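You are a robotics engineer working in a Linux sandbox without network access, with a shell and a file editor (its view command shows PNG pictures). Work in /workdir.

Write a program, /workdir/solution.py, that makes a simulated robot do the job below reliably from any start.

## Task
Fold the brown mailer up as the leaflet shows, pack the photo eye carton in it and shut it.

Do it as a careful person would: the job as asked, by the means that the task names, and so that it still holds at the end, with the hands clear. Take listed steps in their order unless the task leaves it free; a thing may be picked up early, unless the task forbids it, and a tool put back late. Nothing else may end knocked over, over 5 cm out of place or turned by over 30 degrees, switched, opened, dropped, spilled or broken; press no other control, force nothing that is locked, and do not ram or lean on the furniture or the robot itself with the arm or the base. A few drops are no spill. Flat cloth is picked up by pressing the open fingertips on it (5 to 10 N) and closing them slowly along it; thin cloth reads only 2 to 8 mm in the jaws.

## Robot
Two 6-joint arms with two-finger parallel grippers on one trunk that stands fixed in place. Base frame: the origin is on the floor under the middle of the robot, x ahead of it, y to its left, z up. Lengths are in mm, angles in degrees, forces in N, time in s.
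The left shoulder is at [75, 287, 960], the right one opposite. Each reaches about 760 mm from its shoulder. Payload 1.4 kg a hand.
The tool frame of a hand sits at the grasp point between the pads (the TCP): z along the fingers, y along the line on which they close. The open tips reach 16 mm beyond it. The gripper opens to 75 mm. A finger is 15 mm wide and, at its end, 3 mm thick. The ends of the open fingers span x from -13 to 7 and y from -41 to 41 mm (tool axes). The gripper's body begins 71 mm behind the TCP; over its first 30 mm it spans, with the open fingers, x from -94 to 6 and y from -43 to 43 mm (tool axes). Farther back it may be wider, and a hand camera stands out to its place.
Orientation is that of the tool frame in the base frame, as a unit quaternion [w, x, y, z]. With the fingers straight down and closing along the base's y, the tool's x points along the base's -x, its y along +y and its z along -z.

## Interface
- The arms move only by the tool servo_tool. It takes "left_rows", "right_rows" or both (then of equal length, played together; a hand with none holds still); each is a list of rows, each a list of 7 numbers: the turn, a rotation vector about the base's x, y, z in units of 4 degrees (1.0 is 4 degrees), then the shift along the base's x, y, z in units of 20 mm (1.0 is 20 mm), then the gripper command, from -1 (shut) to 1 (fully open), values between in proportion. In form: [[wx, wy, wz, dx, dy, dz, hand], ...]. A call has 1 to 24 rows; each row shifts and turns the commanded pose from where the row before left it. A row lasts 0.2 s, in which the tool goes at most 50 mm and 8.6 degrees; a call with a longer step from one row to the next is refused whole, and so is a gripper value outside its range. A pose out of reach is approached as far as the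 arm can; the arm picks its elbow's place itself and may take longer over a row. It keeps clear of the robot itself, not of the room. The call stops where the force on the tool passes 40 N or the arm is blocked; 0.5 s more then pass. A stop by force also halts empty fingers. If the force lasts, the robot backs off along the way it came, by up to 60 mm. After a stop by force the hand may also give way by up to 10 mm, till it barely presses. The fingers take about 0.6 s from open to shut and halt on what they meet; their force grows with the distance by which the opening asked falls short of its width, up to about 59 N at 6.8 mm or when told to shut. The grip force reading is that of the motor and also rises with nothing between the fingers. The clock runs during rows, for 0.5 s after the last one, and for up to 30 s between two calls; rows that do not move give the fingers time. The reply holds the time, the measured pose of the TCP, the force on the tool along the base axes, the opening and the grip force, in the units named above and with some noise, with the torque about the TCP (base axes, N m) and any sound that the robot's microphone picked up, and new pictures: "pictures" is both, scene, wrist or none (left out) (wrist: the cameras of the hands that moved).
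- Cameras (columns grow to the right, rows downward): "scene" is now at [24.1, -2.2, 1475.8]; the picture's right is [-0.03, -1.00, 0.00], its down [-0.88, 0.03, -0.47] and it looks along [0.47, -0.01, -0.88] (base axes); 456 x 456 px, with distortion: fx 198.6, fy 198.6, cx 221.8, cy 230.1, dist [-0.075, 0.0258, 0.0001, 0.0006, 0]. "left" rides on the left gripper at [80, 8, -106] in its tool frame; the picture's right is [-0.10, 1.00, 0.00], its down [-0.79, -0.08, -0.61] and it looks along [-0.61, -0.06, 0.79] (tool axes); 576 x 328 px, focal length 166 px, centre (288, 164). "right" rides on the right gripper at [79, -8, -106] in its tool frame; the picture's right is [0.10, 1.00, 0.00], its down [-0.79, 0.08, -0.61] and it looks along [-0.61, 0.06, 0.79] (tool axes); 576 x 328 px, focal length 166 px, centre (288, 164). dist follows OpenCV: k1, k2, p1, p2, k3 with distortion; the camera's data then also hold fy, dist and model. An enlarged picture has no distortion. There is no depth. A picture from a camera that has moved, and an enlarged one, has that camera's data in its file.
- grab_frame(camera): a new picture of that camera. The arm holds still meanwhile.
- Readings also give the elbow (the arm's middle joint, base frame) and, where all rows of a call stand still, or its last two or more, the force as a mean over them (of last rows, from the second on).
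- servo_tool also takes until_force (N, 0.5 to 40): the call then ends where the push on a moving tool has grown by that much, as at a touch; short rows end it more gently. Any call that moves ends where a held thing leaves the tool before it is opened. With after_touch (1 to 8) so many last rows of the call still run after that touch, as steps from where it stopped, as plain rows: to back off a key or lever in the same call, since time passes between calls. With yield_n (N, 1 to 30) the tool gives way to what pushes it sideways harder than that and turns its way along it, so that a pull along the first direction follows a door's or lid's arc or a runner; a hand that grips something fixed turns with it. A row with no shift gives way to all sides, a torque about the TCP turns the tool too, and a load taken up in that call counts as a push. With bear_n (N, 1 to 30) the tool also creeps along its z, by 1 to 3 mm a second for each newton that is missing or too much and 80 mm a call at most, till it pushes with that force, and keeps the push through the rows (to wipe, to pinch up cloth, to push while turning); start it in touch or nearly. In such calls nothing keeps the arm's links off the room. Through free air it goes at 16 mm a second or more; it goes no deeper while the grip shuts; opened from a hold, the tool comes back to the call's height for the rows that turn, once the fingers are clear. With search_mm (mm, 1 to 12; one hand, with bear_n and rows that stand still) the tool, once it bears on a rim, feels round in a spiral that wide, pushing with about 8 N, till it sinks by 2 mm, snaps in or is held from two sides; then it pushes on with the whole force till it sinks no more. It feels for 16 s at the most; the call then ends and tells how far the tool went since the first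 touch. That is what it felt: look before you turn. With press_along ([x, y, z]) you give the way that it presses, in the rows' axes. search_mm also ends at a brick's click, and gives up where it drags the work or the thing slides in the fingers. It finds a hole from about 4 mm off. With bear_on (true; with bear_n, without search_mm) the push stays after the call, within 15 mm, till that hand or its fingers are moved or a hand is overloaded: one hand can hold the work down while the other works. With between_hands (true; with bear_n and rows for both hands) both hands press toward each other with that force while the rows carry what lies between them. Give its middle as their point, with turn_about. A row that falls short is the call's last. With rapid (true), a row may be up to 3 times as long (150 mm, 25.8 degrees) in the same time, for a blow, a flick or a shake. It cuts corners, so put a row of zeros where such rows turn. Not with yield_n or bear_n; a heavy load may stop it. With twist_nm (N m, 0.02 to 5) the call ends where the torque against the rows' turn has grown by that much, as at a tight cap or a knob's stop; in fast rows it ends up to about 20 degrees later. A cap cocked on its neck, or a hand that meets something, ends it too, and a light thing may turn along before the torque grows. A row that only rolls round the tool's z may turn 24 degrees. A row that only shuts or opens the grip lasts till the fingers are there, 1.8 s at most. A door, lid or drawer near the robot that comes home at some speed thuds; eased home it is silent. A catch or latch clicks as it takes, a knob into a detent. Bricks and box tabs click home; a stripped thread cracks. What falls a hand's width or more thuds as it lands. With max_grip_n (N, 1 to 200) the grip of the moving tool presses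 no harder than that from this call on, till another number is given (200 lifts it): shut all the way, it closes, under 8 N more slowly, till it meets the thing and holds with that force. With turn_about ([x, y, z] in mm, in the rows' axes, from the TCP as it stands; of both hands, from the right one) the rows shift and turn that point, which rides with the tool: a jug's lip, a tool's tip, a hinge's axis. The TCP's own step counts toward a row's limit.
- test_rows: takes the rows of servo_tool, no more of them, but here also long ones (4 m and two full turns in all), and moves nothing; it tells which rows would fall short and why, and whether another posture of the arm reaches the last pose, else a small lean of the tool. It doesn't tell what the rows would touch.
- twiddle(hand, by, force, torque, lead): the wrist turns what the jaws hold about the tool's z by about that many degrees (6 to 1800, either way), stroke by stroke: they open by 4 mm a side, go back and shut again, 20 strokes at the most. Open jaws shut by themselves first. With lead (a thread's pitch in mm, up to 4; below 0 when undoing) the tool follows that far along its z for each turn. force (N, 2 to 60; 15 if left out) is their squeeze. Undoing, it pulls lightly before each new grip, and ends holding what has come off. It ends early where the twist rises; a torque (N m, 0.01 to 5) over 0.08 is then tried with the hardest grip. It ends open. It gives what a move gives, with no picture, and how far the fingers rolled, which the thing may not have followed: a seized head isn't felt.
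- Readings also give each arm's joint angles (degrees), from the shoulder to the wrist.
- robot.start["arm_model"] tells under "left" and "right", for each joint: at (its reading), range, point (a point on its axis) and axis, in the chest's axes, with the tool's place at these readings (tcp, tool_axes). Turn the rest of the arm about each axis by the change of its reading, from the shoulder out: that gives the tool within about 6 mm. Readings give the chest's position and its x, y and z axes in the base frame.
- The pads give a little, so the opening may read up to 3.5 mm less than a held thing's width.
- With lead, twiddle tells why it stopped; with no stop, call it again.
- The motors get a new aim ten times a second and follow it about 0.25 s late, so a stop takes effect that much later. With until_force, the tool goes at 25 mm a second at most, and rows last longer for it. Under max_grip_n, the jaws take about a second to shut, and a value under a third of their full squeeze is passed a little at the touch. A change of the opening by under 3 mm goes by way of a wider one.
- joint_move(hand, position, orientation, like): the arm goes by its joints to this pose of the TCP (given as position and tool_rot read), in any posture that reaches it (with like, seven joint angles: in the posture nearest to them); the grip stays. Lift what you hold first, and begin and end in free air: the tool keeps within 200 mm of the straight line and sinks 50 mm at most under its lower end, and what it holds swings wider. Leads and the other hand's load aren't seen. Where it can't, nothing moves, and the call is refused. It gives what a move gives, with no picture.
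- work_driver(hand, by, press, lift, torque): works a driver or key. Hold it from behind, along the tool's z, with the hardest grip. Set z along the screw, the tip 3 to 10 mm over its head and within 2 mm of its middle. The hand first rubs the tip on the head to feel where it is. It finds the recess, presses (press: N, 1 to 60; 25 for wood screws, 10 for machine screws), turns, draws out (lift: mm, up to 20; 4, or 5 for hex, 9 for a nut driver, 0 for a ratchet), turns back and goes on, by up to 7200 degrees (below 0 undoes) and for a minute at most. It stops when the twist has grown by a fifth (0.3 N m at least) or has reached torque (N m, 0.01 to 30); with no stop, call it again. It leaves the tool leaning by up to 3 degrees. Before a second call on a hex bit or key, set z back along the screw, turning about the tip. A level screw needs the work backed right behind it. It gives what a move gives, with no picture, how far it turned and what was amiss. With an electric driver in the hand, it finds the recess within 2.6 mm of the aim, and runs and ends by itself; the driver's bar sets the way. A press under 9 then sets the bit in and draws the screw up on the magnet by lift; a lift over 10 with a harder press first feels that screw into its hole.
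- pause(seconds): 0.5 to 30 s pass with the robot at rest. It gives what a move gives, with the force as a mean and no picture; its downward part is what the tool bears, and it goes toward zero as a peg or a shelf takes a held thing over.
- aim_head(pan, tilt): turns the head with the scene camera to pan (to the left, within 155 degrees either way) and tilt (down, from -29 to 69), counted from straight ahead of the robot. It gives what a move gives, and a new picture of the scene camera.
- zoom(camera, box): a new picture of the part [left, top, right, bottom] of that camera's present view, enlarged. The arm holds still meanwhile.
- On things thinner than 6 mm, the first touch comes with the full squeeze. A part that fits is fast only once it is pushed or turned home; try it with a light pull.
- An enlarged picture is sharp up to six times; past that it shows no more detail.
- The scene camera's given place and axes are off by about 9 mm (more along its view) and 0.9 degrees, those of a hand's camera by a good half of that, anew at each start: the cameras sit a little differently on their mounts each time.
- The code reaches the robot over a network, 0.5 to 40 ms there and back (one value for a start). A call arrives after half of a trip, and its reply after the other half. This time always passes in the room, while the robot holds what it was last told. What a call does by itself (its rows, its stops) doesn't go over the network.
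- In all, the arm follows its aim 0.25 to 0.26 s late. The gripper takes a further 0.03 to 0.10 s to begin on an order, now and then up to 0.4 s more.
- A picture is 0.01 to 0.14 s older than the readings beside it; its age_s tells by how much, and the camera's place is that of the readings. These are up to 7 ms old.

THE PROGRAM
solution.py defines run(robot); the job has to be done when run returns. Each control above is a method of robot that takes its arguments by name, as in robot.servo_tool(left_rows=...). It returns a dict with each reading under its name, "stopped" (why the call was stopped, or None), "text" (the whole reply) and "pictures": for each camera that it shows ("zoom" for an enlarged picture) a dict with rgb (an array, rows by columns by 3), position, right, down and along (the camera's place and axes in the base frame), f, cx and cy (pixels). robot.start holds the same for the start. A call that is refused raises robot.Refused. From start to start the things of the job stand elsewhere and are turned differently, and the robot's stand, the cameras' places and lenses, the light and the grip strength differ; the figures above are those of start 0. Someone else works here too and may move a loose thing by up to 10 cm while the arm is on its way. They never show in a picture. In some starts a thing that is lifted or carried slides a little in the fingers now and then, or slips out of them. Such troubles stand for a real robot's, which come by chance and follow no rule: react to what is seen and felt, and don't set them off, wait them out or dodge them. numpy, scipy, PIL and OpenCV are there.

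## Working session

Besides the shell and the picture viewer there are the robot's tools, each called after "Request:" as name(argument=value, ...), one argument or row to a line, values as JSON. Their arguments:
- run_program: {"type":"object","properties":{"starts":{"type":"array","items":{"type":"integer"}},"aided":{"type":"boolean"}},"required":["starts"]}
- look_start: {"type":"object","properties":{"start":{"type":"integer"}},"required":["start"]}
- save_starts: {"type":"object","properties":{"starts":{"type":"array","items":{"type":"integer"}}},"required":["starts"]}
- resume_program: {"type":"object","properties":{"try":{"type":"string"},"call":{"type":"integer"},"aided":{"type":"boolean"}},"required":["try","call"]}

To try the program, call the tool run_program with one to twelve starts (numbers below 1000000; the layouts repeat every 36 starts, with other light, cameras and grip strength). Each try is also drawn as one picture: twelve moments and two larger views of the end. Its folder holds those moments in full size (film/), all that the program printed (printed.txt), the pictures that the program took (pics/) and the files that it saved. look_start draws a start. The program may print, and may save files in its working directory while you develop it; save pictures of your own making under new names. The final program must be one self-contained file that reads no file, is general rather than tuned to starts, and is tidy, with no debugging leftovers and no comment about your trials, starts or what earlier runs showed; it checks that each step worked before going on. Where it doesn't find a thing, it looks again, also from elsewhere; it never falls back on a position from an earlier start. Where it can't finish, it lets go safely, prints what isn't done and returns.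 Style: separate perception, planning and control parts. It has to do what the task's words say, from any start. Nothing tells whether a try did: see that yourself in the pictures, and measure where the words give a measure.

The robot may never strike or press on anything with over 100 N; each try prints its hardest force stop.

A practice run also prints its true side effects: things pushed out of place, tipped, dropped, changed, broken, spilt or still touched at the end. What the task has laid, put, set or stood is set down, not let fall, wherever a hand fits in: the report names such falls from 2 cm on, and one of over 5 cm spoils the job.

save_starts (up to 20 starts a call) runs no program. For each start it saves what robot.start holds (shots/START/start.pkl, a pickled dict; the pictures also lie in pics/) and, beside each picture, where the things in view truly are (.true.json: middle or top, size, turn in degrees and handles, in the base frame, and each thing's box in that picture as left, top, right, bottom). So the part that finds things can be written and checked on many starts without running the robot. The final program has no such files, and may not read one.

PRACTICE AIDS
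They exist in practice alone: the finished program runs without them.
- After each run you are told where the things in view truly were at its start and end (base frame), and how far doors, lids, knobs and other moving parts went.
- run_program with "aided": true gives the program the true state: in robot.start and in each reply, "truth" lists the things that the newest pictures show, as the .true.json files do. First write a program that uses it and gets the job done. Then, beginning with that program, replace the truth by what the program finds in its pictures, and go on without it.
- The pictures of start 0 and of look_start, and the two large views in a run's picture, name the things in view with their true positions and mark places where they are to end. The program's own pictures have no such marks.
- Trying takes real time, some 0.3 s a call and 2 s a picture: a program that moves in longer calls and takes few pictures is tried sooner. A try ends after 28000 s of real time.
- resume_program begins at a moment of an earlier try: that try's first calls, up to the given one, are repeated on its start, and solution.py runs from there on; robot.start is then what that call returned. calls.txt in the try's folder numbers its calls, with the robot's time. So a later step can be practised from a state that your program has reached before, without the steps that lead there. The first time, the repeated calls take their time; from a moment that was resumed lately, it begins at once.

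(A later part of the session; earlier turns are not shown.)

```bash
cd /workdir && cat src/f_places.py src/g_ctl.py
```

```text
# ----------------------------------------------------------------------- planning: the places

STAND = 150.0    # no part of a low arm may come nearer to the robot's stand
AMPLE = 2.0      # margins count in units of what is needed; more than this is no better
OVERHANG = 25
DRAG_SPOTS = [(x * s, y) for s in (1, -1) for x, y in ((60, -25), (60, 25), (120, 30), (120, -30), (178, 0), (55, 135), (55, 190))]
PARK = {'left': Goal(vec(230, 480, 930), axes(-EZ, -EX), 0, NO_FORCE),
        'right': Goal(vec(250, -450, 930), axes(-EZ, -EX), 0, NO_FORCE)}
WALLS_UP = {'back': 88, 'front': 90}
Stage = namedtuple('Stage', 'angles rests strokes')


def shut_side(hand):
    return {f'{hand} {name}': 90 for name in ('front ear', 'back ear', 'outer', 'top', 'inner')}


def stages():
    """For each part of the work: the mailer's shape, the points that must lie on the table, the strokes."""
    def side(hand):
        holder, grip = OTHER[hand], HOLD_GRIP[OTHER[hand]]
        strokes = chain([stroke(holder, front_grip(grip, 90, 8))], fold_ears(hand), roll_box(holder, grip),
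                        raise_side(hand), stand_lid_up(hand), roll_side_in(hand),
                        squeeze_side(hand, 12), rub_side_down(hand, 18), leave_side(hand))
        if hand == 'left':
            strokes = chain(strokes, leave_front(holder, grip), take_front(hand, HOLD_GRIP[hand], 90))
        return Stage({**WALLS_UP, **(shut_side('left') if hand == 'right' else {})},
                     [(SIGN[holder] * (grip.x + 12), -66, 0)] + [(SIGN[hand] * x, -50, 0) for x in (110, 160)], strokes)

    floor = [(x, y, 0) for x in (-102, 102) for y in (-65, 65)]
    grip, lid, across = SCOOP_GRIP, {'back': 87, 'lid': 0}, on_lid(60, 74, 20, 50, 0)
    walls = chain(pitch_floor(grip), push_back_over(grip, 30), crush_back(grip, vec(68, 27, 38)), push_front_over(grip),
                  crush_front(vec(58, -27, 37)), take_front('right', HOLD_GRIP['right'], 86))
    shutting = chain(leave_front('left', HOLD_GRIP['left']), hold_wall('right'), bend_wing('left', lid),
                     crush_wing('left', lid), hold_wall('left'), bend_wing('right', lid), crush_wing('right', lid),
                     bend_flap('right', lid), lower_lid('right', 0, 53), enter_flap('right', across),
                     press_lid('right', on_lid(71, 74, 31, 50, 0)))
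    return {'scoop': Stage({}, [], scoop_front()), 'walls': Stage({}, floor, walls), 'left': side('left'),
            'right': side('right'),
            'lid': Stage({**WALLS_UP, **shut_side('left'), **shut_side('right')},
                         [(x, -56, 0) for x in (-93, 93)], shutting)}


def moments(strokes):
    """Each goal of the strokes as (hand, goal, the other hand's goal at that time)."""
    now = {}
    for item in strokes:
        now.update({hand: goals[-1] for hand, goals in item.paths.items()})
        for hand, goals in item.paths.items():
            yield from ((hand, goal, now.get(OTHER[hand]) if goal is goals[-1] else None) for goal in goals)


def best_option(options, checks, margin):
    """Of rows (most margin, cost, option), the one whose least margin less its cost is the greatest."""
    best, choice, checks = -np.inf, None, list(checks)
    for most, cost, option in sorted(options, key=lambda row: row[1] - row[0]):
        if most - cost <= best:
            break
        for index, check in enumerate(checks):
            most = min(most, margin(option, check))
            if most - cost <= best + 0.03:
                checks.insert(0, checks.pop(index))
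                break
        else:
            best, choice = most - cost, (option, most)
    if choice is None:
        raise Failure('there is no room on the table')
    return choice


class Planner:
    """Chooses where and how to work, so that the arms reach and nothing else is touched."""

    def __init__(self, arms, edge, leaflet, others):
        self.arms, self.edge, self.leaflet, self.others = arms, edge, leaflet, others
        self.stages = {name: stage._replace(strokes=list(stage.strokes)) for name, stage in stages().items()}

    def room(self, points, cartons=()):
        """How far these points are from the leaflet, the other things and these cartons."""
        gaps = [sin(36) * (points[..., 2] - TABLE) - cos(36) * self.leaflet.beyond(points)]
        return np.min(gaps + [carton.gap(points) for carton in (*self.others, *cartons)], 0)

    def balls(self, hand, goal):
        """The balls of an arm at a goal, and its margin to its joints' limits and to the stand."""
        arm = self.arms[hand]
        q, limit = arm.readings(goal.tip, goal.rot)
        centres, radii = arm.spheres(q + arm.errors[:6])
        lead = q + arm.give(q, arm.bearable(q, goal.force)) if goal.force.any() else q
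        aimed = arm.spheres(lead)[0] if goal.force.any() else centres - arm.errors[12:15]
        stand = (np.maximum(aimed[:, 0] - STAND, aimed[:, 2] - 910) - radii).min()
        limit = min(limit, (lead - Arm.LOW).min(), (Arm.HIGH - lead).min())
        return centres + arm.errors[12:15], radii, min(limit / 12, stand / 20)

    def margin(self, hand, goal, other=None, cartons=()):
        centres, radii, margin = self.balls(hand, goal)
        margin = min(margin, (self.room(centres, cartons) - radii).min() / 15 + 0.5)
        if other is not None:
            others, sizes, _ = self.balls(OTHER[hand], other)
            gap = (np.linalg.norm(centres[:, None] - others, axis=2) - radii[:, None] - sizes).min()
            margin = min(margin, (gap + 30) / 15)
        return margin

    def place_for(self, name, near, cartons):
        """The best place of the mailer for a stage, and its margin."""
        stage, normal, options = self.stages[name], self.edge.normal, []
        outline = card_points(stage.angles, RIM[RIM[:, 5] < 0][::3])
        for yaw in bearing(normal) - 90 + np.arange(-56, 17, 6):
            rot = turn(EZ, yaw)
            if stage.rests:
                depths = -(stage.rests @ rot.T @ normal).min() + np.arange(0, 170, 18)
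            else:
                depths = [-OVERHANG - rot @ vec(SCOOP_GRIP.x, -109.3, 0) @ normal]
            for depth, x in product(depths, np.arange(290, 480, 12)):
                place = Place(x, (self.edge.offset + depth - x * normal[0]) / normal[1], yaw)
                room = self.room(place.world(outline), cartons).min()
                cost = np.linalg.norm((place.values() - near.values()) * vec(1, 1, 2)) / 600
                options.append((min(room / 14, AMPLE), cost, place))

        def margin(place, check):
            hand, goal, other = check
            return self.margin(hand, to_world(goal, place, hand), other and to_world(other, place, OTHER[hand]), cartons)

        return best_option(options, moments(stage.strokes), margin)

    def places(self, start, cartons):
        """A place for each stage, and the least margin of all."""
        places, least = {}, AMPLE
        for name in self.stages:
            start, margin = self.place_for(name, start, cartons)
            places[name], least = start, min(least, margin)
        return places, least

    def route(self, outline, start, end, cartons=()):
        """Places by which a thing with this outline slides from start to end without meeting the others."""
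        def way(via):
            corners = [start, Place(*via, start.yaw), Place(*via, end.yaw), end] if via else [start, end]
            return [start] + [between(a, b, s) for a, b in zip(corners, corners[1:]) for s in np.arange(1, 7) / 6]

        def merit(via):
            places = way(via)
            room = [self.room(place.world(outline), cartons).min() for place in places]
            steps = np.diff([place.origin for place in places], axis=0)
            return min(*room, 15) + 0.1 * np.minimum(room, 15).mean() - 0.02 * np.linalg.norm(steps, axis=1).sum() - bool(via)

        vias = [between(start, end, 0.5).origin + vec(x, y, 0) for x, y in product(range(-90, 91, 30), repeat=2)]
        return way(max([None] + [tuple(via[:2]) for via in vias if self.edge.beyond(via) > 70], key=merit))

    def pressing(self, hand, route, spot, opening, cartons=(), force=7):
        """The goals of a hand that presses on a spot of a sliding thing, and their margin."""
        def goal(lean, index):
            outward = turn(EZ, lean[1]) @ unit((tips[index] - self.arms[hand].shoulder) * LEVEL)
            rot = axes(outward * sin(lean[0]) - EZ * cos(lean[0]), -outward)
            way = unit(tips[min(index + 1, len(tips) - 1)] - tips[max(index - 1, 0)])
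            return Goal(tips[index] + 7 * sin(lean[0]) * EZ, rot, opening, load(force * (0.65 * way - EZ)))

        def margin(lean, check):
            return self.margin(hand, moved(goal(lean, check[0]), 0, 0, check[1]), cartons=cartons)

        tips = [place.world(spot) for place in route]
        options = [(AMPLE, lean[0] / 60 + abs(lean[1]) / 200, lean) for lean in product((8, 18, 28, 38), (0, -25, 25))]
        checks = [(index, 0) for index in range(0, len(route), 3)] + [(0, 80), (len(route) - 1, 80)]
        lean, least = best_option(options, checks, margin)
        return [goal(lean, index) for index in range(len(route))], least

    def drag_blank(self, route, cartons):
        """The paths of both hands as they press on two spots of the blank that lie well apart."""
        def margin(paths, index):
            return self.margin('right', paths['right'][index], paths['left'][index]) - 0.5

        spots = [(x, y, 2 * HALF) for x, y in DRAG_SPOTS if self.edge.beyond(route[-1].world((x, y, 0))) > 20]
        options = []
        for (left, a), (right, b) in product(*([self.pressing(hand, route, spot, 0, cartons) for spot in spots] for hand in HANDS)):
            apart = np.array([one.tip - other.tip for one, other in zip(left, right)])
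            options.append((min(a, b, np.linalg.norm(apart[0]) / 60 - 2, apart[:, 1].min() / 60),
                            left[0].rot[2, 2] + right[0].rot[2, 2], dict(left=left, right=right)))
        return best_option(options, range(0, len(route), 3), margin)[0]

    def lookouts(self, hand, place):
        """Varied poses from which a hand's camera sees the flat blank."""
        shoulder, middle = self.arms[hand].shoulder, place.world((0, 20, 0))
        middle[0] = max(middle[0], 370)
        outward = unit((middle - shoulder) * LEVEL)
        aside, reach = np.cross(EZ, outward), (middle - shoulder) @ outward
        for out, side, roll, farther, across, height in (
                (30, 0, 0, 0, 0, 120), (12, 25, 70, -40, -50, 70), (45, 0, 85, 30, 60, 70),
                (12, -25, -70, -40, 50, 70), (45, 0, -85, 30, -60, 70), (10, 0, 0, -30, 0, 50)):
            rot = axes(outward * sin(out) / cos(out) + aside * sin(side) / cos(side) - EZ, -outward) @ turn(EZ, roll)
            radius = np.clip(reach + farther, 330, 460 if out < 20 else 560)
            goal = Goal(middle + outward * (radius - reach) + aside * across + EZ * height, rot, 0, NO_FORCE)
            goals = [moved(goal, shift, 0, 0) for shift in (0, 30, 60)]
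            yield from [goal for goal in goals if self.margin(hand, goal) > 0.5][:1]

    def spare_spot(self, carton, outlines, reach=520):
        """The nearest place for the carton that is clear of these points and easy to reach."""
        def merit(place):
            trial = carton._replace(place=place)
            corners = trial.corners()
            room = min(trial.gap(outlines).min(), self.room(corners).min(), self.edge.beyond(corners).min())
            beyond = np.linalg.norm((place.origin - shoulder) * LEVEL) - reach
            return (5 * min(room - 28, 0) - np.linalg.norm(place.origin - carton.place.origin) - 1.5 * max(beyond, 0)
                    - 0.3 * abs(wrap(outward - place.yaw, 180)))

        shoulder = self.arms['right'].shoulder
        outward = bearing(carton.place.origin - shoulder)
        yaws = carton.place.yaw + np.clip(wrap(outward - carton.place.yaw, 180), -50, 50) * vec(1, 0.5, 0)
        return max((Place(*(carton.place.origin[:2] + shift), yaw)
                    for shift in product(range(-160, 161, 20), repeat=2) for yaw in yaws), key=merit)

    def loaded_margin(self, goal, points):
        """The margin of the right arm where it also has to stay off these points and the table."""
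        centres, radii, _ = self.balls('right', goal)
        gaps = np.minimum(cdist(centres, points).min(1), centres[:, 2] - TABLE + 8) - radii
        return min(self.margin('right', goal), gaps.min() / 12, hand_gap(goal, points).min() / 5)

    def transfer(self, carton, mailer):
        """The goals at which the carton is gripped and set down in the tray, and their margin."""
        def goals(option):
            flip, tilt, roll, shift, end, spot = option
            rot = turn(EZ, flip) @ leaning(tilt, roll, 0)
            hold = vec(shift, 0, max(carton.size[2] - 18, 8))
            grip = Goal(carton.place.world(hold), carton.place.rot @ rot, min(carton.size[1] + 24, 75), NO_FORCE)
            packed = Place(*mailer.place.world((*spot, 0))[:2], mailer.place.yaw + end + flip)
            return grip, Goal(packed.world(hold + 3.5 * EZ), packed.rot @ rot, carton.size[1] + 10, NO_FORCE)

        def margin(option, check):
            which, height = check
            return self.loaded_margin(raised(goals(option)[which], height), card)

        card = mailer.points()
        card = card[card[:, 2] > TABLE + 5]
        options = [(1.2, abs(roll) / 40 + abs(tilt) / 300 + abs(shift) / 60, (flip, tilt, roll, shift, end, spot))
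                   for flip, tilt, roll, shift, end, spot in product(
                       (0, 180), range(-42, 43, 6), (0, -6, 6, -12, 12), (0, -18, 18), (0, 180), ((15, -3), (15, 4)))]
        option, least = best_option(options, product((0, 1), (0, 70)), margin)
        return *goals(option), least

    def carrying(self, grip, drop, mailer):
        """A low way for the carton from its place to the side of the tray, and its margin."""
        def way(via):
            return [raised(grip, 40)] + [drop._replace(tip=mailer.place.world(spot) + EZ * (drop.tip[2] - TABLE))
                                         for spot in ((*via, 45), (175, -8, 74))]

        def margin(via, check):
            goals = way(via)
            goal = partway(*goals[check[0]:check[0] + 2], check[1])
            return min(self.loaded_margin(goal, card), (cdist([goal.tip], card).min() - 50) / 12)

        card = mailer.points()
        options = [(1.5, np.linalg.norm(way(via)[1].tip - grip.tip) / 500 + max(40 - self.edge.beyond(way(via)[1].tip), 0) / 100, via)
                   for via in product((190, 220, 250, 280, 310), (-70, -10, 30, 70, 110, 150))]
        via, least = best_option(options, product((0, 1), np.arange(1, 9) / 8), margin)
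        return way(via), least


# ----------------------------------------------------------------------------------- control

class Hands:
    """Moves the fingertips along true paths in spite of soft, sticky joints."""

    def __init__(self, robot):
        self.robot, self.reply, self.clicks = robot, robot.start, 0
        self.arms, self.command, self.goal, self.bias = {}, {}, {}, {}
        for hand in HANDS:
            points = robot.start['arm_model'][hand]['point']
            self.arms[hand] = Arm(hand, vec(*points[0][:2], points[1][2]) + robot.start['chest position'])
            self.restart(hand, self.opening(hand))

    def restart(self, hand, opening):
        """Take the present pose as the command, as the robot does at the start and after a stop."""
        self.command[hand] = *self.read_pose(hand), opening
        self.goal[hand] = Goal(*self.pose(hand), opening, NO_FORCE)
        self.bias[hand] = np.zeros(6)

    def read_pose(self, hand):
        w, x, y, z = self.reply[hand + '_tool_rot']
        rot = Rotation.from_quat([x, y, z, w]).as_matrix()
        return self.reply[hand + '_position'] + rot @ TIP, rot

    def joints(self, hand):
        """The joint readings, refined by the finer reading of the tip's place."""
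        arm, q = self.arms[hand], np.delete(self.reply[hand + '_joint angles'], 2)
        levers = np.radians(arm.levers(q))
        return q + levers @ np.linalg.solve(levers.T @ levers + 4 * np.eye(3), self.read_pose(hand)[0] - arm.forward(q)[0])

    def lead(self, hand):
        return self.arms[hand].inverse(*self.command[hand][:2])[0] - self.joints(hand)

    def pose(self, hand):
        return self.arms[hand].true_pose(self.joints(hand), self.lead(hand))

    def tip(self, hand):
        return self.pose(hand)[0]

    def opening(self, hand):
        return self.reply[hand + '_opening']

    def send(self, steps):
        """Play lists of (joint command, opening), one list for each hand and all of one length."""
        aims = [{hand: (*self.arms[hand].forward(np.clip(q, Arm.LOW + 0.5, Arm.HIGH - 0.5)), opening)
                 for hand, (q, opening) in zip(steps, step)} for step in zip(*steps.values())]
        while aims:
            aims = self.subdivide(aims)
            batch, aims = aims[:24], aims[24:]
            last, rows = dict(self.command), {hand + '_rows': [] for hand in batch[0]}
            for aim in batch:
                for hand in batch[0]:
                    rows[hand + '_rows'].append(self.row(last[hand], aim.get(hand, last[hand])))
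                last.update(aim)
            self.reply = self.robot.servo_tool(**rows, pictures='none')
            self.command = last
            self.clicks += self.reply['text'].count('click')
            slip = re.search(r'row (\d+).*left the tool', self.reply['stopped'] or '')
            if slip:
                # The stop has dropped both commands, so take them up again where they were.
                done = int(slip.group(1)) - 1
                aims = [{**last, **batch[done]}] + batch[done + 1:] + aims
                self.command = {hand: (*self.read_pose(hand), aims[0][hand][2]) for hand in HANDS}
            elif self.reply['stopped'] or 'would meet' in self.reply['text']:
                for hand in HANDS:
                    self.restart(hand, self.command[hand][2])
                raise Failure('the arm was stopped: ' + (self.reply['stopped'] or 'it came too near to the robot'))

    def subdivide(self, aims):
        """The same way in steps that are short enough for a row."""
        last, way = dict(self.command), []
        for aim in aims:
            count = max(self.pieces(last[hand], end, 44.01, 8.01) for hand, end in aim.items())
            for s in np.arange(1, count + 1) / count:
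                way.append({hand: (last[hand][0] + (tip - last[hand][0]) * s, blend(last[hand][1], rot, s),
                                   last[hand][2] + (opening - last[hand][2]) * s)
                            for hand, (tip, rot, opening) in aim.items()})
            last.update(aim)
        return way

    @staticmethod
    def pieces(start, end, length, angle):
        return int(np.ceil(max(np.linalg.norm(end[0] - start[0]) / length,
                               np.linalg.norm(to_rotvec(end[1] @ start[1].T)) / angle, 1)))

    @staticmethod
    def row(start, end):
        shift = end[0] - end[1] @ TIP - start[0] + start[1] @ TIP
        return [*map(float, to_rotvec(end[1] @ start[1].T) / 4), *map(float, shift / 20),
                float(np.clip(end[2] / 37.5 - 1, -1, 1))]

    def follow(self, paths, speed=20, spin=6, bias=0.0):
        """Run through lists of goals; the command leads each joint by its friction and its load."""
        steps = {hand: [] for hand in paths}
        last = {hand: self.arms[hand].readings(*self.pose(hand))[0] for hand in paths}
        for index in range(max(map(len, paths.values()))):
            ends = {hand: path[min(index, len(path) - 1)] for hand, path in paths.items()}
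            count = max(max(self.pieces(self.goal[hand], end, speed, spin),
                            int(np.linalg.norm((end.force - self.goal[hand].force)[:3]) / 4))
                        for hand, end in ends.items())
            for hand, end in ends.items():
                arm = self.arms[hand]
                end = end._replace(force=arm.bearable(arm.readings(end.tip, end.rot)[0], end.force))
                for share in np.arange(1, count + 1) / count:
                    goal = partway(self.goal[hand], end, share)
                    q, _ = arm.readings(goal.tip, goal.rot)
                    lead = (arm.friction(q, goal.force) + Arm.PLAY) * np.tanh((q - last[hand]) / 0.12)
                    steps[hand].append((q + lead + arm.give(q, goal.force) + bias, goal.opening))
                    last[hand] = q
                self.goal[hand], self.bias[hand] = end, bias + np.zeros(6)
        self.send(steps)

    def track(self, hand, goals, step, reach=28):
        """Go through goals in short steps, leading the command by what the card has held back so far."""
        arm = self.arms[hand]
        for end in goals:
            start = self.goal[hand]
            count = max(self.pieces(start, end, step, step), int(abs(end.opening - start.opening) / 6))
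            for share in np.arange(1, count + 1) / count:
                goal = partway(start, end, share)
                self.follow({hand: [goal]}, bias=self.bias[hand])
                q = arm.readings(goal.tip, goal.rot)[0]
                bias = self.bias[hand] + 0.7 * (q - arm.readings(*self.pose(hand))[0])
                self.bias[hand] = bias * min(1, reach / np.linalg.norm(np.radians(bias) @ arm.levers(q)),
                                             0.25 * reach / np.abs(bias).max())

    def anchor(self, hand):
        """Take the tip's present place as its goal; gives the pose that it truly has."""
        tip, rot = self.pose(hand)
        self.goal[hand], self.bias[hand] = self.goal[hand]._replace(tip=tip), np.zeros(6)
        return self.goal[hand]._replace(rot=rot)

    def settle(self, hand, tolerance, tries=4):
        """In free air, work off the error that the joints' friction has left."""
        arm, goal = self.arms[hand], self.goal[hand]
        for _ in range(tries):
            tip, rot = self.pose(hand)
            if np.linalg.norm(goal.tip - tip) < tolerance:
                break
            q = self.joints(hand)
            missing = arm.readings(goal.tip, goal.rot)[0] - arm.readings(tip, rot)[0]
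            lead, way, friction = self.lead(hand), np.sign(missing), arm.friction(q)
            start = np.where(lead * way > 0.6 * friction, np.minimum(lead * way, 1.5 * friction), 0.85 * friction)
            self.send({hand: [(q + np.where(np.abs(missing) > 0.08, missing + way * start, 0.5 * lead), goal.opening)]})

    def play(self, strokes):
        """Carry out strokes that are given in the base frame."""
        for item in strokes:
            hand, goals = next(iter(item.paths.items()))
            if item.track:
                self.track(hand, goals, item.track)
            else:
                self.follow(item.paths, item.speed, item.spin)
            if item.settle:
                self.settle(hand, item.settle)

    def hover(self, paths, *heights):
        self.follow({hand: [raised(goals[0], height)._replace(force=NO_FORCE) for height in heights]
                     for hand, goals in paths.items()}, speed=35, spin=8)

    def drag(self, paths):
        """Press down at the start of each path, slide along it, make up for the lag and lift off."""
        self.follow({hand: [goals[0]._replace(force=share * goals[0].force * np.r_[EZ, 0, 0, 0]) for share in (0, 1)]
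                     for hand, goals in paths.items()}, speed=8)
        self.follow(paths, speed=8, spin=3)
        for _ in range(2):
            self.follow({hand: [moved(self.goal[hand], *(goals[-1].tip - self.tip(hand)) * LEVEL)]
                         for hand, goals in paths.items()}, speed=5)
        rests = {hand: self.anchor(hand)._replace(force=NO_FORCE) for hand in paths}
        self.follow({hand: [rest, raised(rest, 15), raised(rest, 80)] for hand, rest in rests.items()})

    def park(self, *hands):
        paths = {hand: [PARK[hand]] for hand in hands if np.linalg.norm(self.goal[hand].tip - PARK[hand].tip) > 1}
        if paths:
            self.follow(paths, speed=35, spin=8)

    def back_off(self, hand):
        """Let go of whatever the hand holds or presses, and draw it back along its fingers."""
        now = Goal(*self.pose(hand), self.command[hand][2], NO_FORCE)
        if np.linalg.norm(now.tip - PARK[hand].tip) > 30:
            loose = now._replace(opening=min(self.opening(hand) + 14, 75) if self.opening(hand) > 1 else 0)
            away = drawn_back(loose, np.clip((TABLE + 100 - now.tip[2]) / max(-now.rot[2, 2], 0.5), 35, 110))
            self.follow({hand: [now, loose, loose, away]}, speed=12)


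class Eyes:
    """Takes the pictures, and corrects the poses that their cameras report."""

    def __init__(self, robot, hands):
        self.robot, self.hands = robot, hands
        self.whole, self.correction = View(robot.start['pictures']['scene']), np.zeros(6)

    def aim(self, pan, tilt):
        self.whole = View(self.robot.aim_head(pan=pan, tilt=tilt)['pictures']['scene'])

    def learn(self, change):
        self.correction = self.correction + (change.reshape(2, 3) @ self.whole.rot).ravel()

    def scene(self, points, margin):
        """An enlarged picture of the scene camera that holds these points."""
        pixels, size = self.whole.pixels(points), vec(*self.whole.light.shape[::-1])
        margin *= self.whole.focal[0] / self.whole.depth(points.mean(0))
        half = min(np.ptp(pixels, axis=0).max() / 2 + margin, size.min() / 2)
        middle = np.clip((pixels.min(0) + pixels.max(0)) / 2, half, size - half)
        box = [int(v) for v in (*(middle - half), *(middle + half))]
        view = View(self.robot.zoom(camera='scene', box=box)['pictures']['zoom'])
        view.nudge((self.correction.reshape(2, 3) @ self.whole.rot.T).ravel())
        for hand, arm in self.hands.arms.items():
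            centres, radii = arm.spheres(self.hands.joints(hand) + arm.errors[:6])
            view.hide(centres[:14] + arm.errors[12:15], radii[:14])
        return view

    def wrist(self, hand):
        """A picture of the hand's camera, and the camera's nominal pose on the tool."""
        view, hands = View(self.robot.grab_frame(camera=hand)['pictures'][hand]), self.hands
        tip, rot = hands.read_pose(hand)
        mount = (view.position - tip) @ rot, rot.T @ view.rot
        view.position, view.rot = hands.arms[hand].camera_pose(hands.joints(hand), hands.lead(hand), mount)
        return view, mount
```

```bash
cd /workdir && cat src/a_geom.py src/b_card.py src/c_arm.py
```

```text
"""Fold the brown mailer, pack the photo eye carton in it and shut the lid.

Lengths are in mm, angles in degrees, forces in N. The parts, in order: geometry, models of the
card and of the arms, perception, planning, control, and the job itself.
"""
import re
from collections import namedtuple
from itertools import chain, product

import cv2
import numpy as np
from scipy import ndimage
from scipy.optimize import least_squares
from scipy.spatial.distance import cdist
from scipy.spatial.transform import Rotation

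# ---------------------------------------------------------------------------------- geometry

EX, EY, EZ = np.eye(3)
LEVEL = EX + EY
HANDS = ('left', 'right')
OTHER = {'left': 'right', 'right': 'left'}
SIGN = {'left': -1, 'right': 1}
TABLE = 730.0


class Failure(Exception):
    """A step could not be finished."""


def vec(*values):
    return np.array(values, float)


def sin(angle):
    return np.sin(np.radians(angle))


def cos(angle):
    return np.cos(np.radians(angle))


def bearing(v):
    return np.degrees(np.arctan2(v[1], v[0]))


def wrap(angle, period=360):
    return (angle + period / 2) % period - period / 2


def unit(v):
    v = np.asarray(v, float)
    return v / (np.linalg.norm(v, axis=-1, keepdims=True) + 1e-12)


def turn(axis, angle):
    """Rotation matrix about a unit axis."""
    x, y, z = axis
    k = np.array([[0, -z, y], [z, 0, -x], [-y, x, 0]])
    return np.eye(3) + sin(angle) * k + (1 - cos(angle)) * k @ k


def from_rotvec(v):
    return turn(unit(v), np.linalg.norm(v))


def to_rotvec(rot):
    return Rotation.from_matrix(rot).as_rotvec(degrees=True)


def blend(rot0, rot1, share):
    return from_rotvec(to_rotvec(rot1 @ rot0.T) * share) @ rot0


def axes(z, x):
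    """Orientation with the given z, and with its x as near to the given one as can be."""
    z = unit(z)
    x = unit(np.asarray(x, float) - z * (z @ x))
    return np.column_stack([x, np.cross(z, x), z])


class Place:
    """A frame lying on the table top."""

    def __init__(self, x, y, yaw):
        self.origin, self.yaw, self.rot = vec(x, y, TABLE), yaw, turn(EZ, yaw)

    def world(self, points):
        return self.origin + np.asarray(points, float) @ self.rot.T

    def local(self, points):
        return (np.asarray(points, float) - self.origin) @ self.rot

    def values(self):
        return vec(*self.origin[:2], self.yaw)


def between(start, end, share):
    change = end.values() - start.values()
    return Place(*(start.values() + share * vec(*change[:2], wrap(change[2]))))


class Line(namedtuple('Line', 'normal offset')):
    """A straight line on the table; its normal points away from the robot."""

    def beyond(self, points):
        return points @ self.normal - self.offset


# ---------------------------------------------------------------------------- model: the card
# The mailer's frame lies under the middle of its floor: x to its right, y toward its lid.

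HALF = 1.5
Panel = namedtuple('Panel', 'parent hinge outward outline')


def mirrored(outline):
    return [(-x, y) for x, y in outline[::-1]]


def flipped(outline):
    return [(x, -y) for x, y in outline[::-1]]


def cut_pattern():
    """The panels of the flat blank, each with the crease that joins it to its parent."""
    def whole(half):
        return half + mirrored(half)

    def band(half):
        return half + flipped(half)

    panels = {
        'floor': Panel(None, (0, 0), (0, 1), whole([(93, -56.5), (93, 56.5)])),
        'front': Panel('floor', (0, -56.5), (0, -1), whole(
            [(0.01, -98.3), (5.5, -99.8), (9.5, -103.8), (11, -109.3), (90, -109.3), (90, -56.5)])),
        'back': Panel('floor', (0, 56.5), (0, 1), whole([(90, 56.5), (90, 109.4)])),
        'lid': Panel('back', (0, 109.4), (0, 1), whole([(82.4, 109.4), (82.4, 218.7)])),
        'flap': Panel('lid', (0, 218.7), (0, 1), whole(
            [(77.2, 218.7), (77.2, 243), (74.5, 254), (66.5, 262.2), (56, 265)]))}
    ear = [(90, 59.5), (138.3, 59.5), (142.3, 63.5), (142.3, 91.3), (117, 105.3), (90, 107.3)]
    wing = [(82.4, 112.3), (89, 113.3), (96, 117.3), (104, 124), (112, 133.5), (119, 144.5),
            (125.8, 158), (125.8, 196.3), (82.4, 211.8)]
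    outer = band([(93, -56.5), (99, -57.8), (146, -57.8)])
    top = band([(146, -53.6), (153, -53.4)])
    inner = band([(153, -53.4), (204, -50.6), (204, -39.5), (206.7, -38), (206.7, -21), (204, -19.5)])
    for side in HANDS:
        for name, parent, x, outline in (
                ('front ear', 'front', 90, flipped(ear)), ('back ear', 'back', 90, ear),
                ('wing', 'lid', 82.4, wing), ('outer', 'floor', 93, outer),
                ('top', side + ' outer', 146, top), ('inner', side + ' top', 153, inner)):
            panels[f'{side} {name}'] = Panel(parent, (x * SIGN[side], 0), (SIGN[side], 0),
                                             outline if side == 'right' else mirrored(outline))
    return panels


PANELS = cut_pattern()
NAMES = list(PANELS)
SLOTS = [[(s * x, t * y) for x, y in ((84.5, 17.8), (89, 17.8), (89, 41.3), (84.5, 41.3))]
         for s in (1, -1) for t in (1, -1)]


def panel_poses(angles):
    """For each panel (rot, shift), which take its flat mid-plane points to the mailer's frame."""
    poses = {'floor': (np.eye(3), vec(0, 0, HALF))}
    for name in NAMES[1:]:
        panel = PANELS[name]
        rot, shift = poses[panel.parent]
        fold = turn((panel.outward[1], -panel.outward[0], 0), angles.get(name, 0.0))
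        hinge = vec(*panel.hinge, 0)
        poses[name] = rot @ fold, shift + rot @ (hinge - fold @ hinge)
    return poses


def hangs_on(name, other):
    """Whether a panel moves with the crease of the other."""
    return name is not None and (name == other or hangs_on(PANELS[name].parent, other))


def crease_length(name):
    panel = PANELS[name]
    ends = [p for p in np.array(panel.outline) if abs((p - panel.hinge) @ panel.outward) < 0.1]
    return np.ptp(np.array(ends) @ vec(panel.outward[1], panel.outward[0]))


def rest_angle(peak):
    """The angle to which a crease springs back once it has been folded this far."""
    return 0.6 * max(peak - 18, 0)


def crease_moment(name, angle, peak=0):
    """The moment in N mm that holds a crease at this angle."""
    return 0.009 * crease_length(name) * (angle - rest_angle(max(peak, angle)))


def rim_samples(step=4.0):
    """Rows of (panel, x, y, outward x, outward y, joined panel or -1) along all outlines."""
    outlines = [np.array(PANELS[name].outline, np.float32) for name in NAMES]
    loops = [(i, loop, 1) for i, loop in enumerate(outlines)]
    loops += [(0, np.array(slot, np.float32), -1) for slot in SLOTS]
    rows = []
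    for index, loop, sense in loops:
        sense *= np.sign(cv2.contourArea(loop, True))
        for a, b in zip(loop, np.roll(loop, -1, 0)):
            length = np.linalg.norm(b - a)
            if length < 5:
                continue
            along = (b - a) / length
            outward = sense * vec(along[1], -along[0])
            count = max(1, int((length - 2) / step))
            for share in (np.arange(count) + 0.5) / count:
                point = a + along * (1 + share * (length - 2))
                probe = tuple(map(float, point + 0.5 * outward))
                joined = [i for i, other in enumerate(outlines)
                          if i != index and cv2.pointPolygonTest(other, probe, False) > 0]
                rows.append((index, *point, *outward, joined[0] if joined else -1))
    return np.array(rows)


RIM = rim_samples()


def card_grid(step=9.0):
    """Rows of (panel, x, y) that cover the blank."""
    rows = [RIM[::2, :3]]
    for index, name in enumerate(NAMES):
        outline = np.array(PANELS[name].outline, np.float32)
        (x0, y0), (x1, y1) = outline.min(0), outline.max(0)
        rows.append([(index, x, y) for x in np.arange(x0 + 3.5, x1, step) for y in np.arange(y0 + 3.5, y1, step)
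                     if cv2.pointPolygonTest(outline, (float(x), float(y)), False) > 0])
    return np.vstack(rows)


GRID = card_grid()


def card_points(angles, rows=GRID, lift=0.0):
    """Where these rows of (panel, x, y) lie in the mailer's frame."""
    poses = panel_poses(angles)
    rots, shifts = (np.array([poses[name][k] for name in NAMES]) for k in (0, 1))
    index = rows[:, 0].astype(int)
    return np.einsum('kij,kj->ki', rots[index], np.c_[rows[:, 1:3], np.zeros(len(rows)) + lift]) + shifts[index]


class Mailer(namedtuple('Mailer', 'place angles')):
    """Where the mailer lies and how far each of its creases is folded."""

    def points(self, rows=GRID, lift=0.0):
        return self.place.world(card_points(self.angles, rows, lift))

    def bent(self, angles):
        return Mailer(self.place, {**self.angles, **angles})

    def angle(self, name):
        return self.angles.get(name, 0.0)


class Carton(namedtuple('Carton', 'place size floor', defaults=(0.0,))):
    """A block that stands at this height over the table."""
    SIZES = (95, 48, 26), (95, 26, 48)

    def shell(self, counts=(9, 6, 3)):
        shares = product(*(np.linspace(-0.5, 0.5, count) for count in counts))
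        return self.place.world((np.array(list(shares)) + 0.5 * EZ) * self.size + self.floor * EZ)

    def corners(self):
        return self.shell((2, 2, 2))

    def gap(self, points):
        outside = np.abs(self.place.local(points) - EZ * (self.floor + self.size[2] / 2)) - vec(*self.size) / 2
        return np.linalg.norm(np.maximum(outside, 0), axis=-1) + np.minimum(outside.max(-1), 0)


# ---------------------------------------------------------------------------- model: the arms
# An arm's pose is that of its tip: the point midway between the ends of its fingers.

TIP = vec(0, 0, 16)
NO_FORCE = np.zeros(6)
Sighting = namedtuple('Sighting', 'joints lead mount position rot weight')


class Arm:
    """Kinematics of one arm, and the errors between what its motors read and where it truly is."""
    LOW = vec(-148, -88, 2, -88, 2, -118)
    HIGH = vec(173, 118, 175, 88, 178, 118)
    LINKS = np.array([[20, 0, 0], [0, 0, 264], [-60, 0, 245], [0, 0, 74], [0, 0, 0], [44, 0, 182.3]])
    CENTRES = np.array([[0, 0, 0], [0, 0, 132], [-54, 0, 122], [0, 0, 55], [0, 0, 35], [0, 0, 90]])
    MASSES = vec(0.15, 1.47, 0.98, 0.47, 0.4, 0.8)
    STIFFNESS = vec(80, 80, 80, 10, 10, 10)            # N m per radian
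    FRICTION = vec(0.37, 0.47, 0.4, 0.62, 0.65, 0.62)  # lead of the command that starts an unloaded joint
    BINDING = vec(0.086, 0.086, 0.086, 0.38, 0.38, 0.38)  # and its growth for each N m of load
    SAG = vec(0, 0.039, 0.084, 0.254, 0.579, 0)        # degrees per N m of weight
    PLAY = vec(0.175, 0.071, 0.031, 0.05, 0.104, 0.062)
    # Balls that cover the arm: link, middle in the link's frame, radius.
    BALLS = np.array([
        (1, 0, 0, 130, 45), (1, 0, 0, 200, 45), (2, 0, 0, 0, 60), (2, -55, 0, 40, 52), (2, -60, 0, 100, 42),
        (2, -60, 0, 150, 40), (2, -60, 0, 200, 38), (2, -60, 0, 245, 38), (3, -42, 0, 28, 34), (3, -45, 0, 74, 33),
        (3, -72, 0, 74, 37), (4, 0, 0, -12, 35), (4, 0, 0, 25, 32), (4, 0, 0, 55, 33),
        *[(5, x, y, 95, 26) for x in (-30, 0, 30) for y in (-27, 27)], (5, 12, 0, 130, 32), (5, 36, 0, 160, 16),
        (5, 55, 0, 45, 12), (5, 90, 0, 50, 12), (5, 126, 0, 55, 24)])
    # Unknown at the start: joint offsets, camera shift and turn, shoulder shift and turn.
    USUAL = vec(*[0] * 16, -0.75, 0)
    SPREAD = vec(0.5, 0.5, 0.5, 2.5, 2, 1.5, 4, 4, 4, 0.5, 0.5, 0.5, 16, 14, 8, 0.3, 0.4, 1)

    def __init__(self, hand, shoulder):
        self.sign, self.shoulder = SIGN[hand], np.asarray(shoulder, float)
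        self.errors, self.sightings = self.USUAL.copy(), []

    def links(self, q):
        """Each joint's point and axis and each link's orientation, then the tip."""
        s, point, rot = self.sign, self.shoulder, np.eye(3)
        points, spins, rots = [], [], []
        for axis, angle, link in zip((s * EZ, EY, EY, EY, s * EX, s * EZ), q - vec(0, 0, 0, 0, 90, 0),
                                     self.LINKS):
            points.append(point)
            spins.append(rot @ axis)
            rot = rot @ turn(axis, angle)
            rots.append(rot)
            point = point + rot @ link
        return np.array(points), np.array(spins), np.array(rots), point

    def forward(self, q):
        _, _, rots, tip = self.links(q)
        return tip, rots[-1]

    def spheres(self, q):
        points, _, rots, _ = self.links(q)
        link = self.BALLS[:, 0]
        return points[link] + np.einsum('kij,kj->ki', rots[link], self.BALLS[:, 1:4]), self.BALLS[:, 4]

    def inverse(self, tip, rot):
        """Joint angles for a pose, and how far they are from the nearest limit."""
        wrist = tip - rot @ self.LINKS[5] - self.shoulder
        heading = bearing(wrist)
        r = turn(EZ, -heading) @ rot
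        pitch = (bearing((r[2, 2], r[0, 2])) + 60) % 360 - 60
        out, up = np.hypot(*wrist[:2]) - 20 - 74 * sin(pitch), wrist[2] - 74 * cos(pitch)
        upper, lower, span = 264, np.hypot(60, 245), np.hypot(out, up)
        bend = np.degrees(np.arccos(np.clip((span**2 - upper**2 - lower**2) / (2 * upper * lower), -1, 1)))
        shoulder = bearing((up, out)) - bearing((upper + lower * cos(bend), lower * sin(bend)))
        elbow = bend + bearing((245, 60))
        q = vec(self.sign * heading, shoulder, elbow, pitch - shoulder - elbow,
                90 - self.sign * np.degrees(np.arcsin(np.clip(r[1, 2], -1, 1))),
                self.sign * bearing((r[1, 1], r[1, 0])))
        return q, min((q - self.LOW).min(), (self.HIGH - q).min(), 0.7 * (upper + lower - span))

    def weight(self, q):
        """The torque of the arm's weight about each joint."""
        points, spins, rots, _ = self.links(q)
        centres = points + np.einsum('kij,kj->ki', rots, self.CENTRES)
        mass = np.cumsum(self.MASSES[::-1])[::-1, None]
        moment = np.cumsum((self.MASSES[:, None] * centres)[::-1], 0)[::-1] - mass * points
        return (np.cross(moment, -0.00981 * EZ) * spins).sum(1)

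    def sag(self, q):
        return self.SAG * self.weight(q)

    def levers(self, q):
        """The tip's shift for a radian of each joint."""
        points, spins, _, tip = self.links(q)
        return np.cross(spins, tip - points)

    def torques(self, q, load):
        """The joint torques in N m at which the tip gives out this force and this moment in N mm."""
        points, spins, _, tip = self.links(q)
        return (np.cross(spins, tip - points) @ load[:3] + spins @ load[3:]) / 1000

    def give(self, q, load):
        """The lead of the command over the joints that makes the tip give out this load."""
        return np.degrees(self.torques(q, load) / self.STIFFNESS)

    def friction(self, q, load=NO_FORCE):
        return self.FRICTION + self.BINDING * np.abs(self.weight(q) - self.torques(q, load))

    def bearable(self, q, load):
        """The load, scaled down till the lead that it takes does not count as a blocked arm."""
        if np.linalg.norm(load[:3]) < 12:
            return load
        (tip0, rot0), (tip1, rot1) = self.forward(q), self.forward(q + self.give(q, load))
        return load * min(1, 88 / np.linalg.norm(tip1 - tip0), 13 / np.linalg.norm(to_rotvec(rot1 @ rot0.T)))

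    def true_pose(self, q, lead, errors=None):
        """Where the tip truly is at these readings; lead is the command less the reading."""
        errors = self.errors if errors is None else errors
        tip, rot = self.forward(q + errors[:6] + self.sag(q) - self.PLAY * np.clip(lead / self.friction(q), -1, 1))
        lean = from_rotvec(errors[15:])
        return self.shoulder + errors[12:15] + lean @ (tip - self.shoulder), lean @ rot

    def readings(self, tip, rot):
        """The readings at which the tip truly has this pose, and their margin to the limits."""
        lean = from_rotvec(self.errors[15:])
        q, margin = self.inverse(self.shoulder + (tip - self.shoulder - self.errors[12:15]) @ lean, lean.T @ rot)
        q = q - self.errors[:6] - self.sag(q)
        return q, min((q - self.LOW).min(), (self.HIGH - q).min(), margin + 3)

    def camera_pose(self, q, lead, mount, errors=None):
        errors = self.errors if errors is None else errors
        tip, rot = self.true_pose(q, lead, errors)
        return tip + rot @ (mount[0] + errors[6:9]), rot @ from_rotvec(errors[9:12]) @ mount[1]

    def learn(self, sightings):
        """Fit the errors to measured poses of the hand's camera."""
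        def misfit(errors):
            rows = [(errors - self.USUAL) / self.SPREAD]
            for seen in sightings:
                position, rot = self.camera_pose(seen.joints, seen.lead, seen.mount, errors)
                rows.append(seen.weight @ np.r_[position - seen.position, to_rotvec(rot @ seen.rot.T)])
            return np.concatenate(rows)

        self.errors = least_squares(misfit, self.errors, x_scale=self.SPREAD, max_nfev=4).x
```

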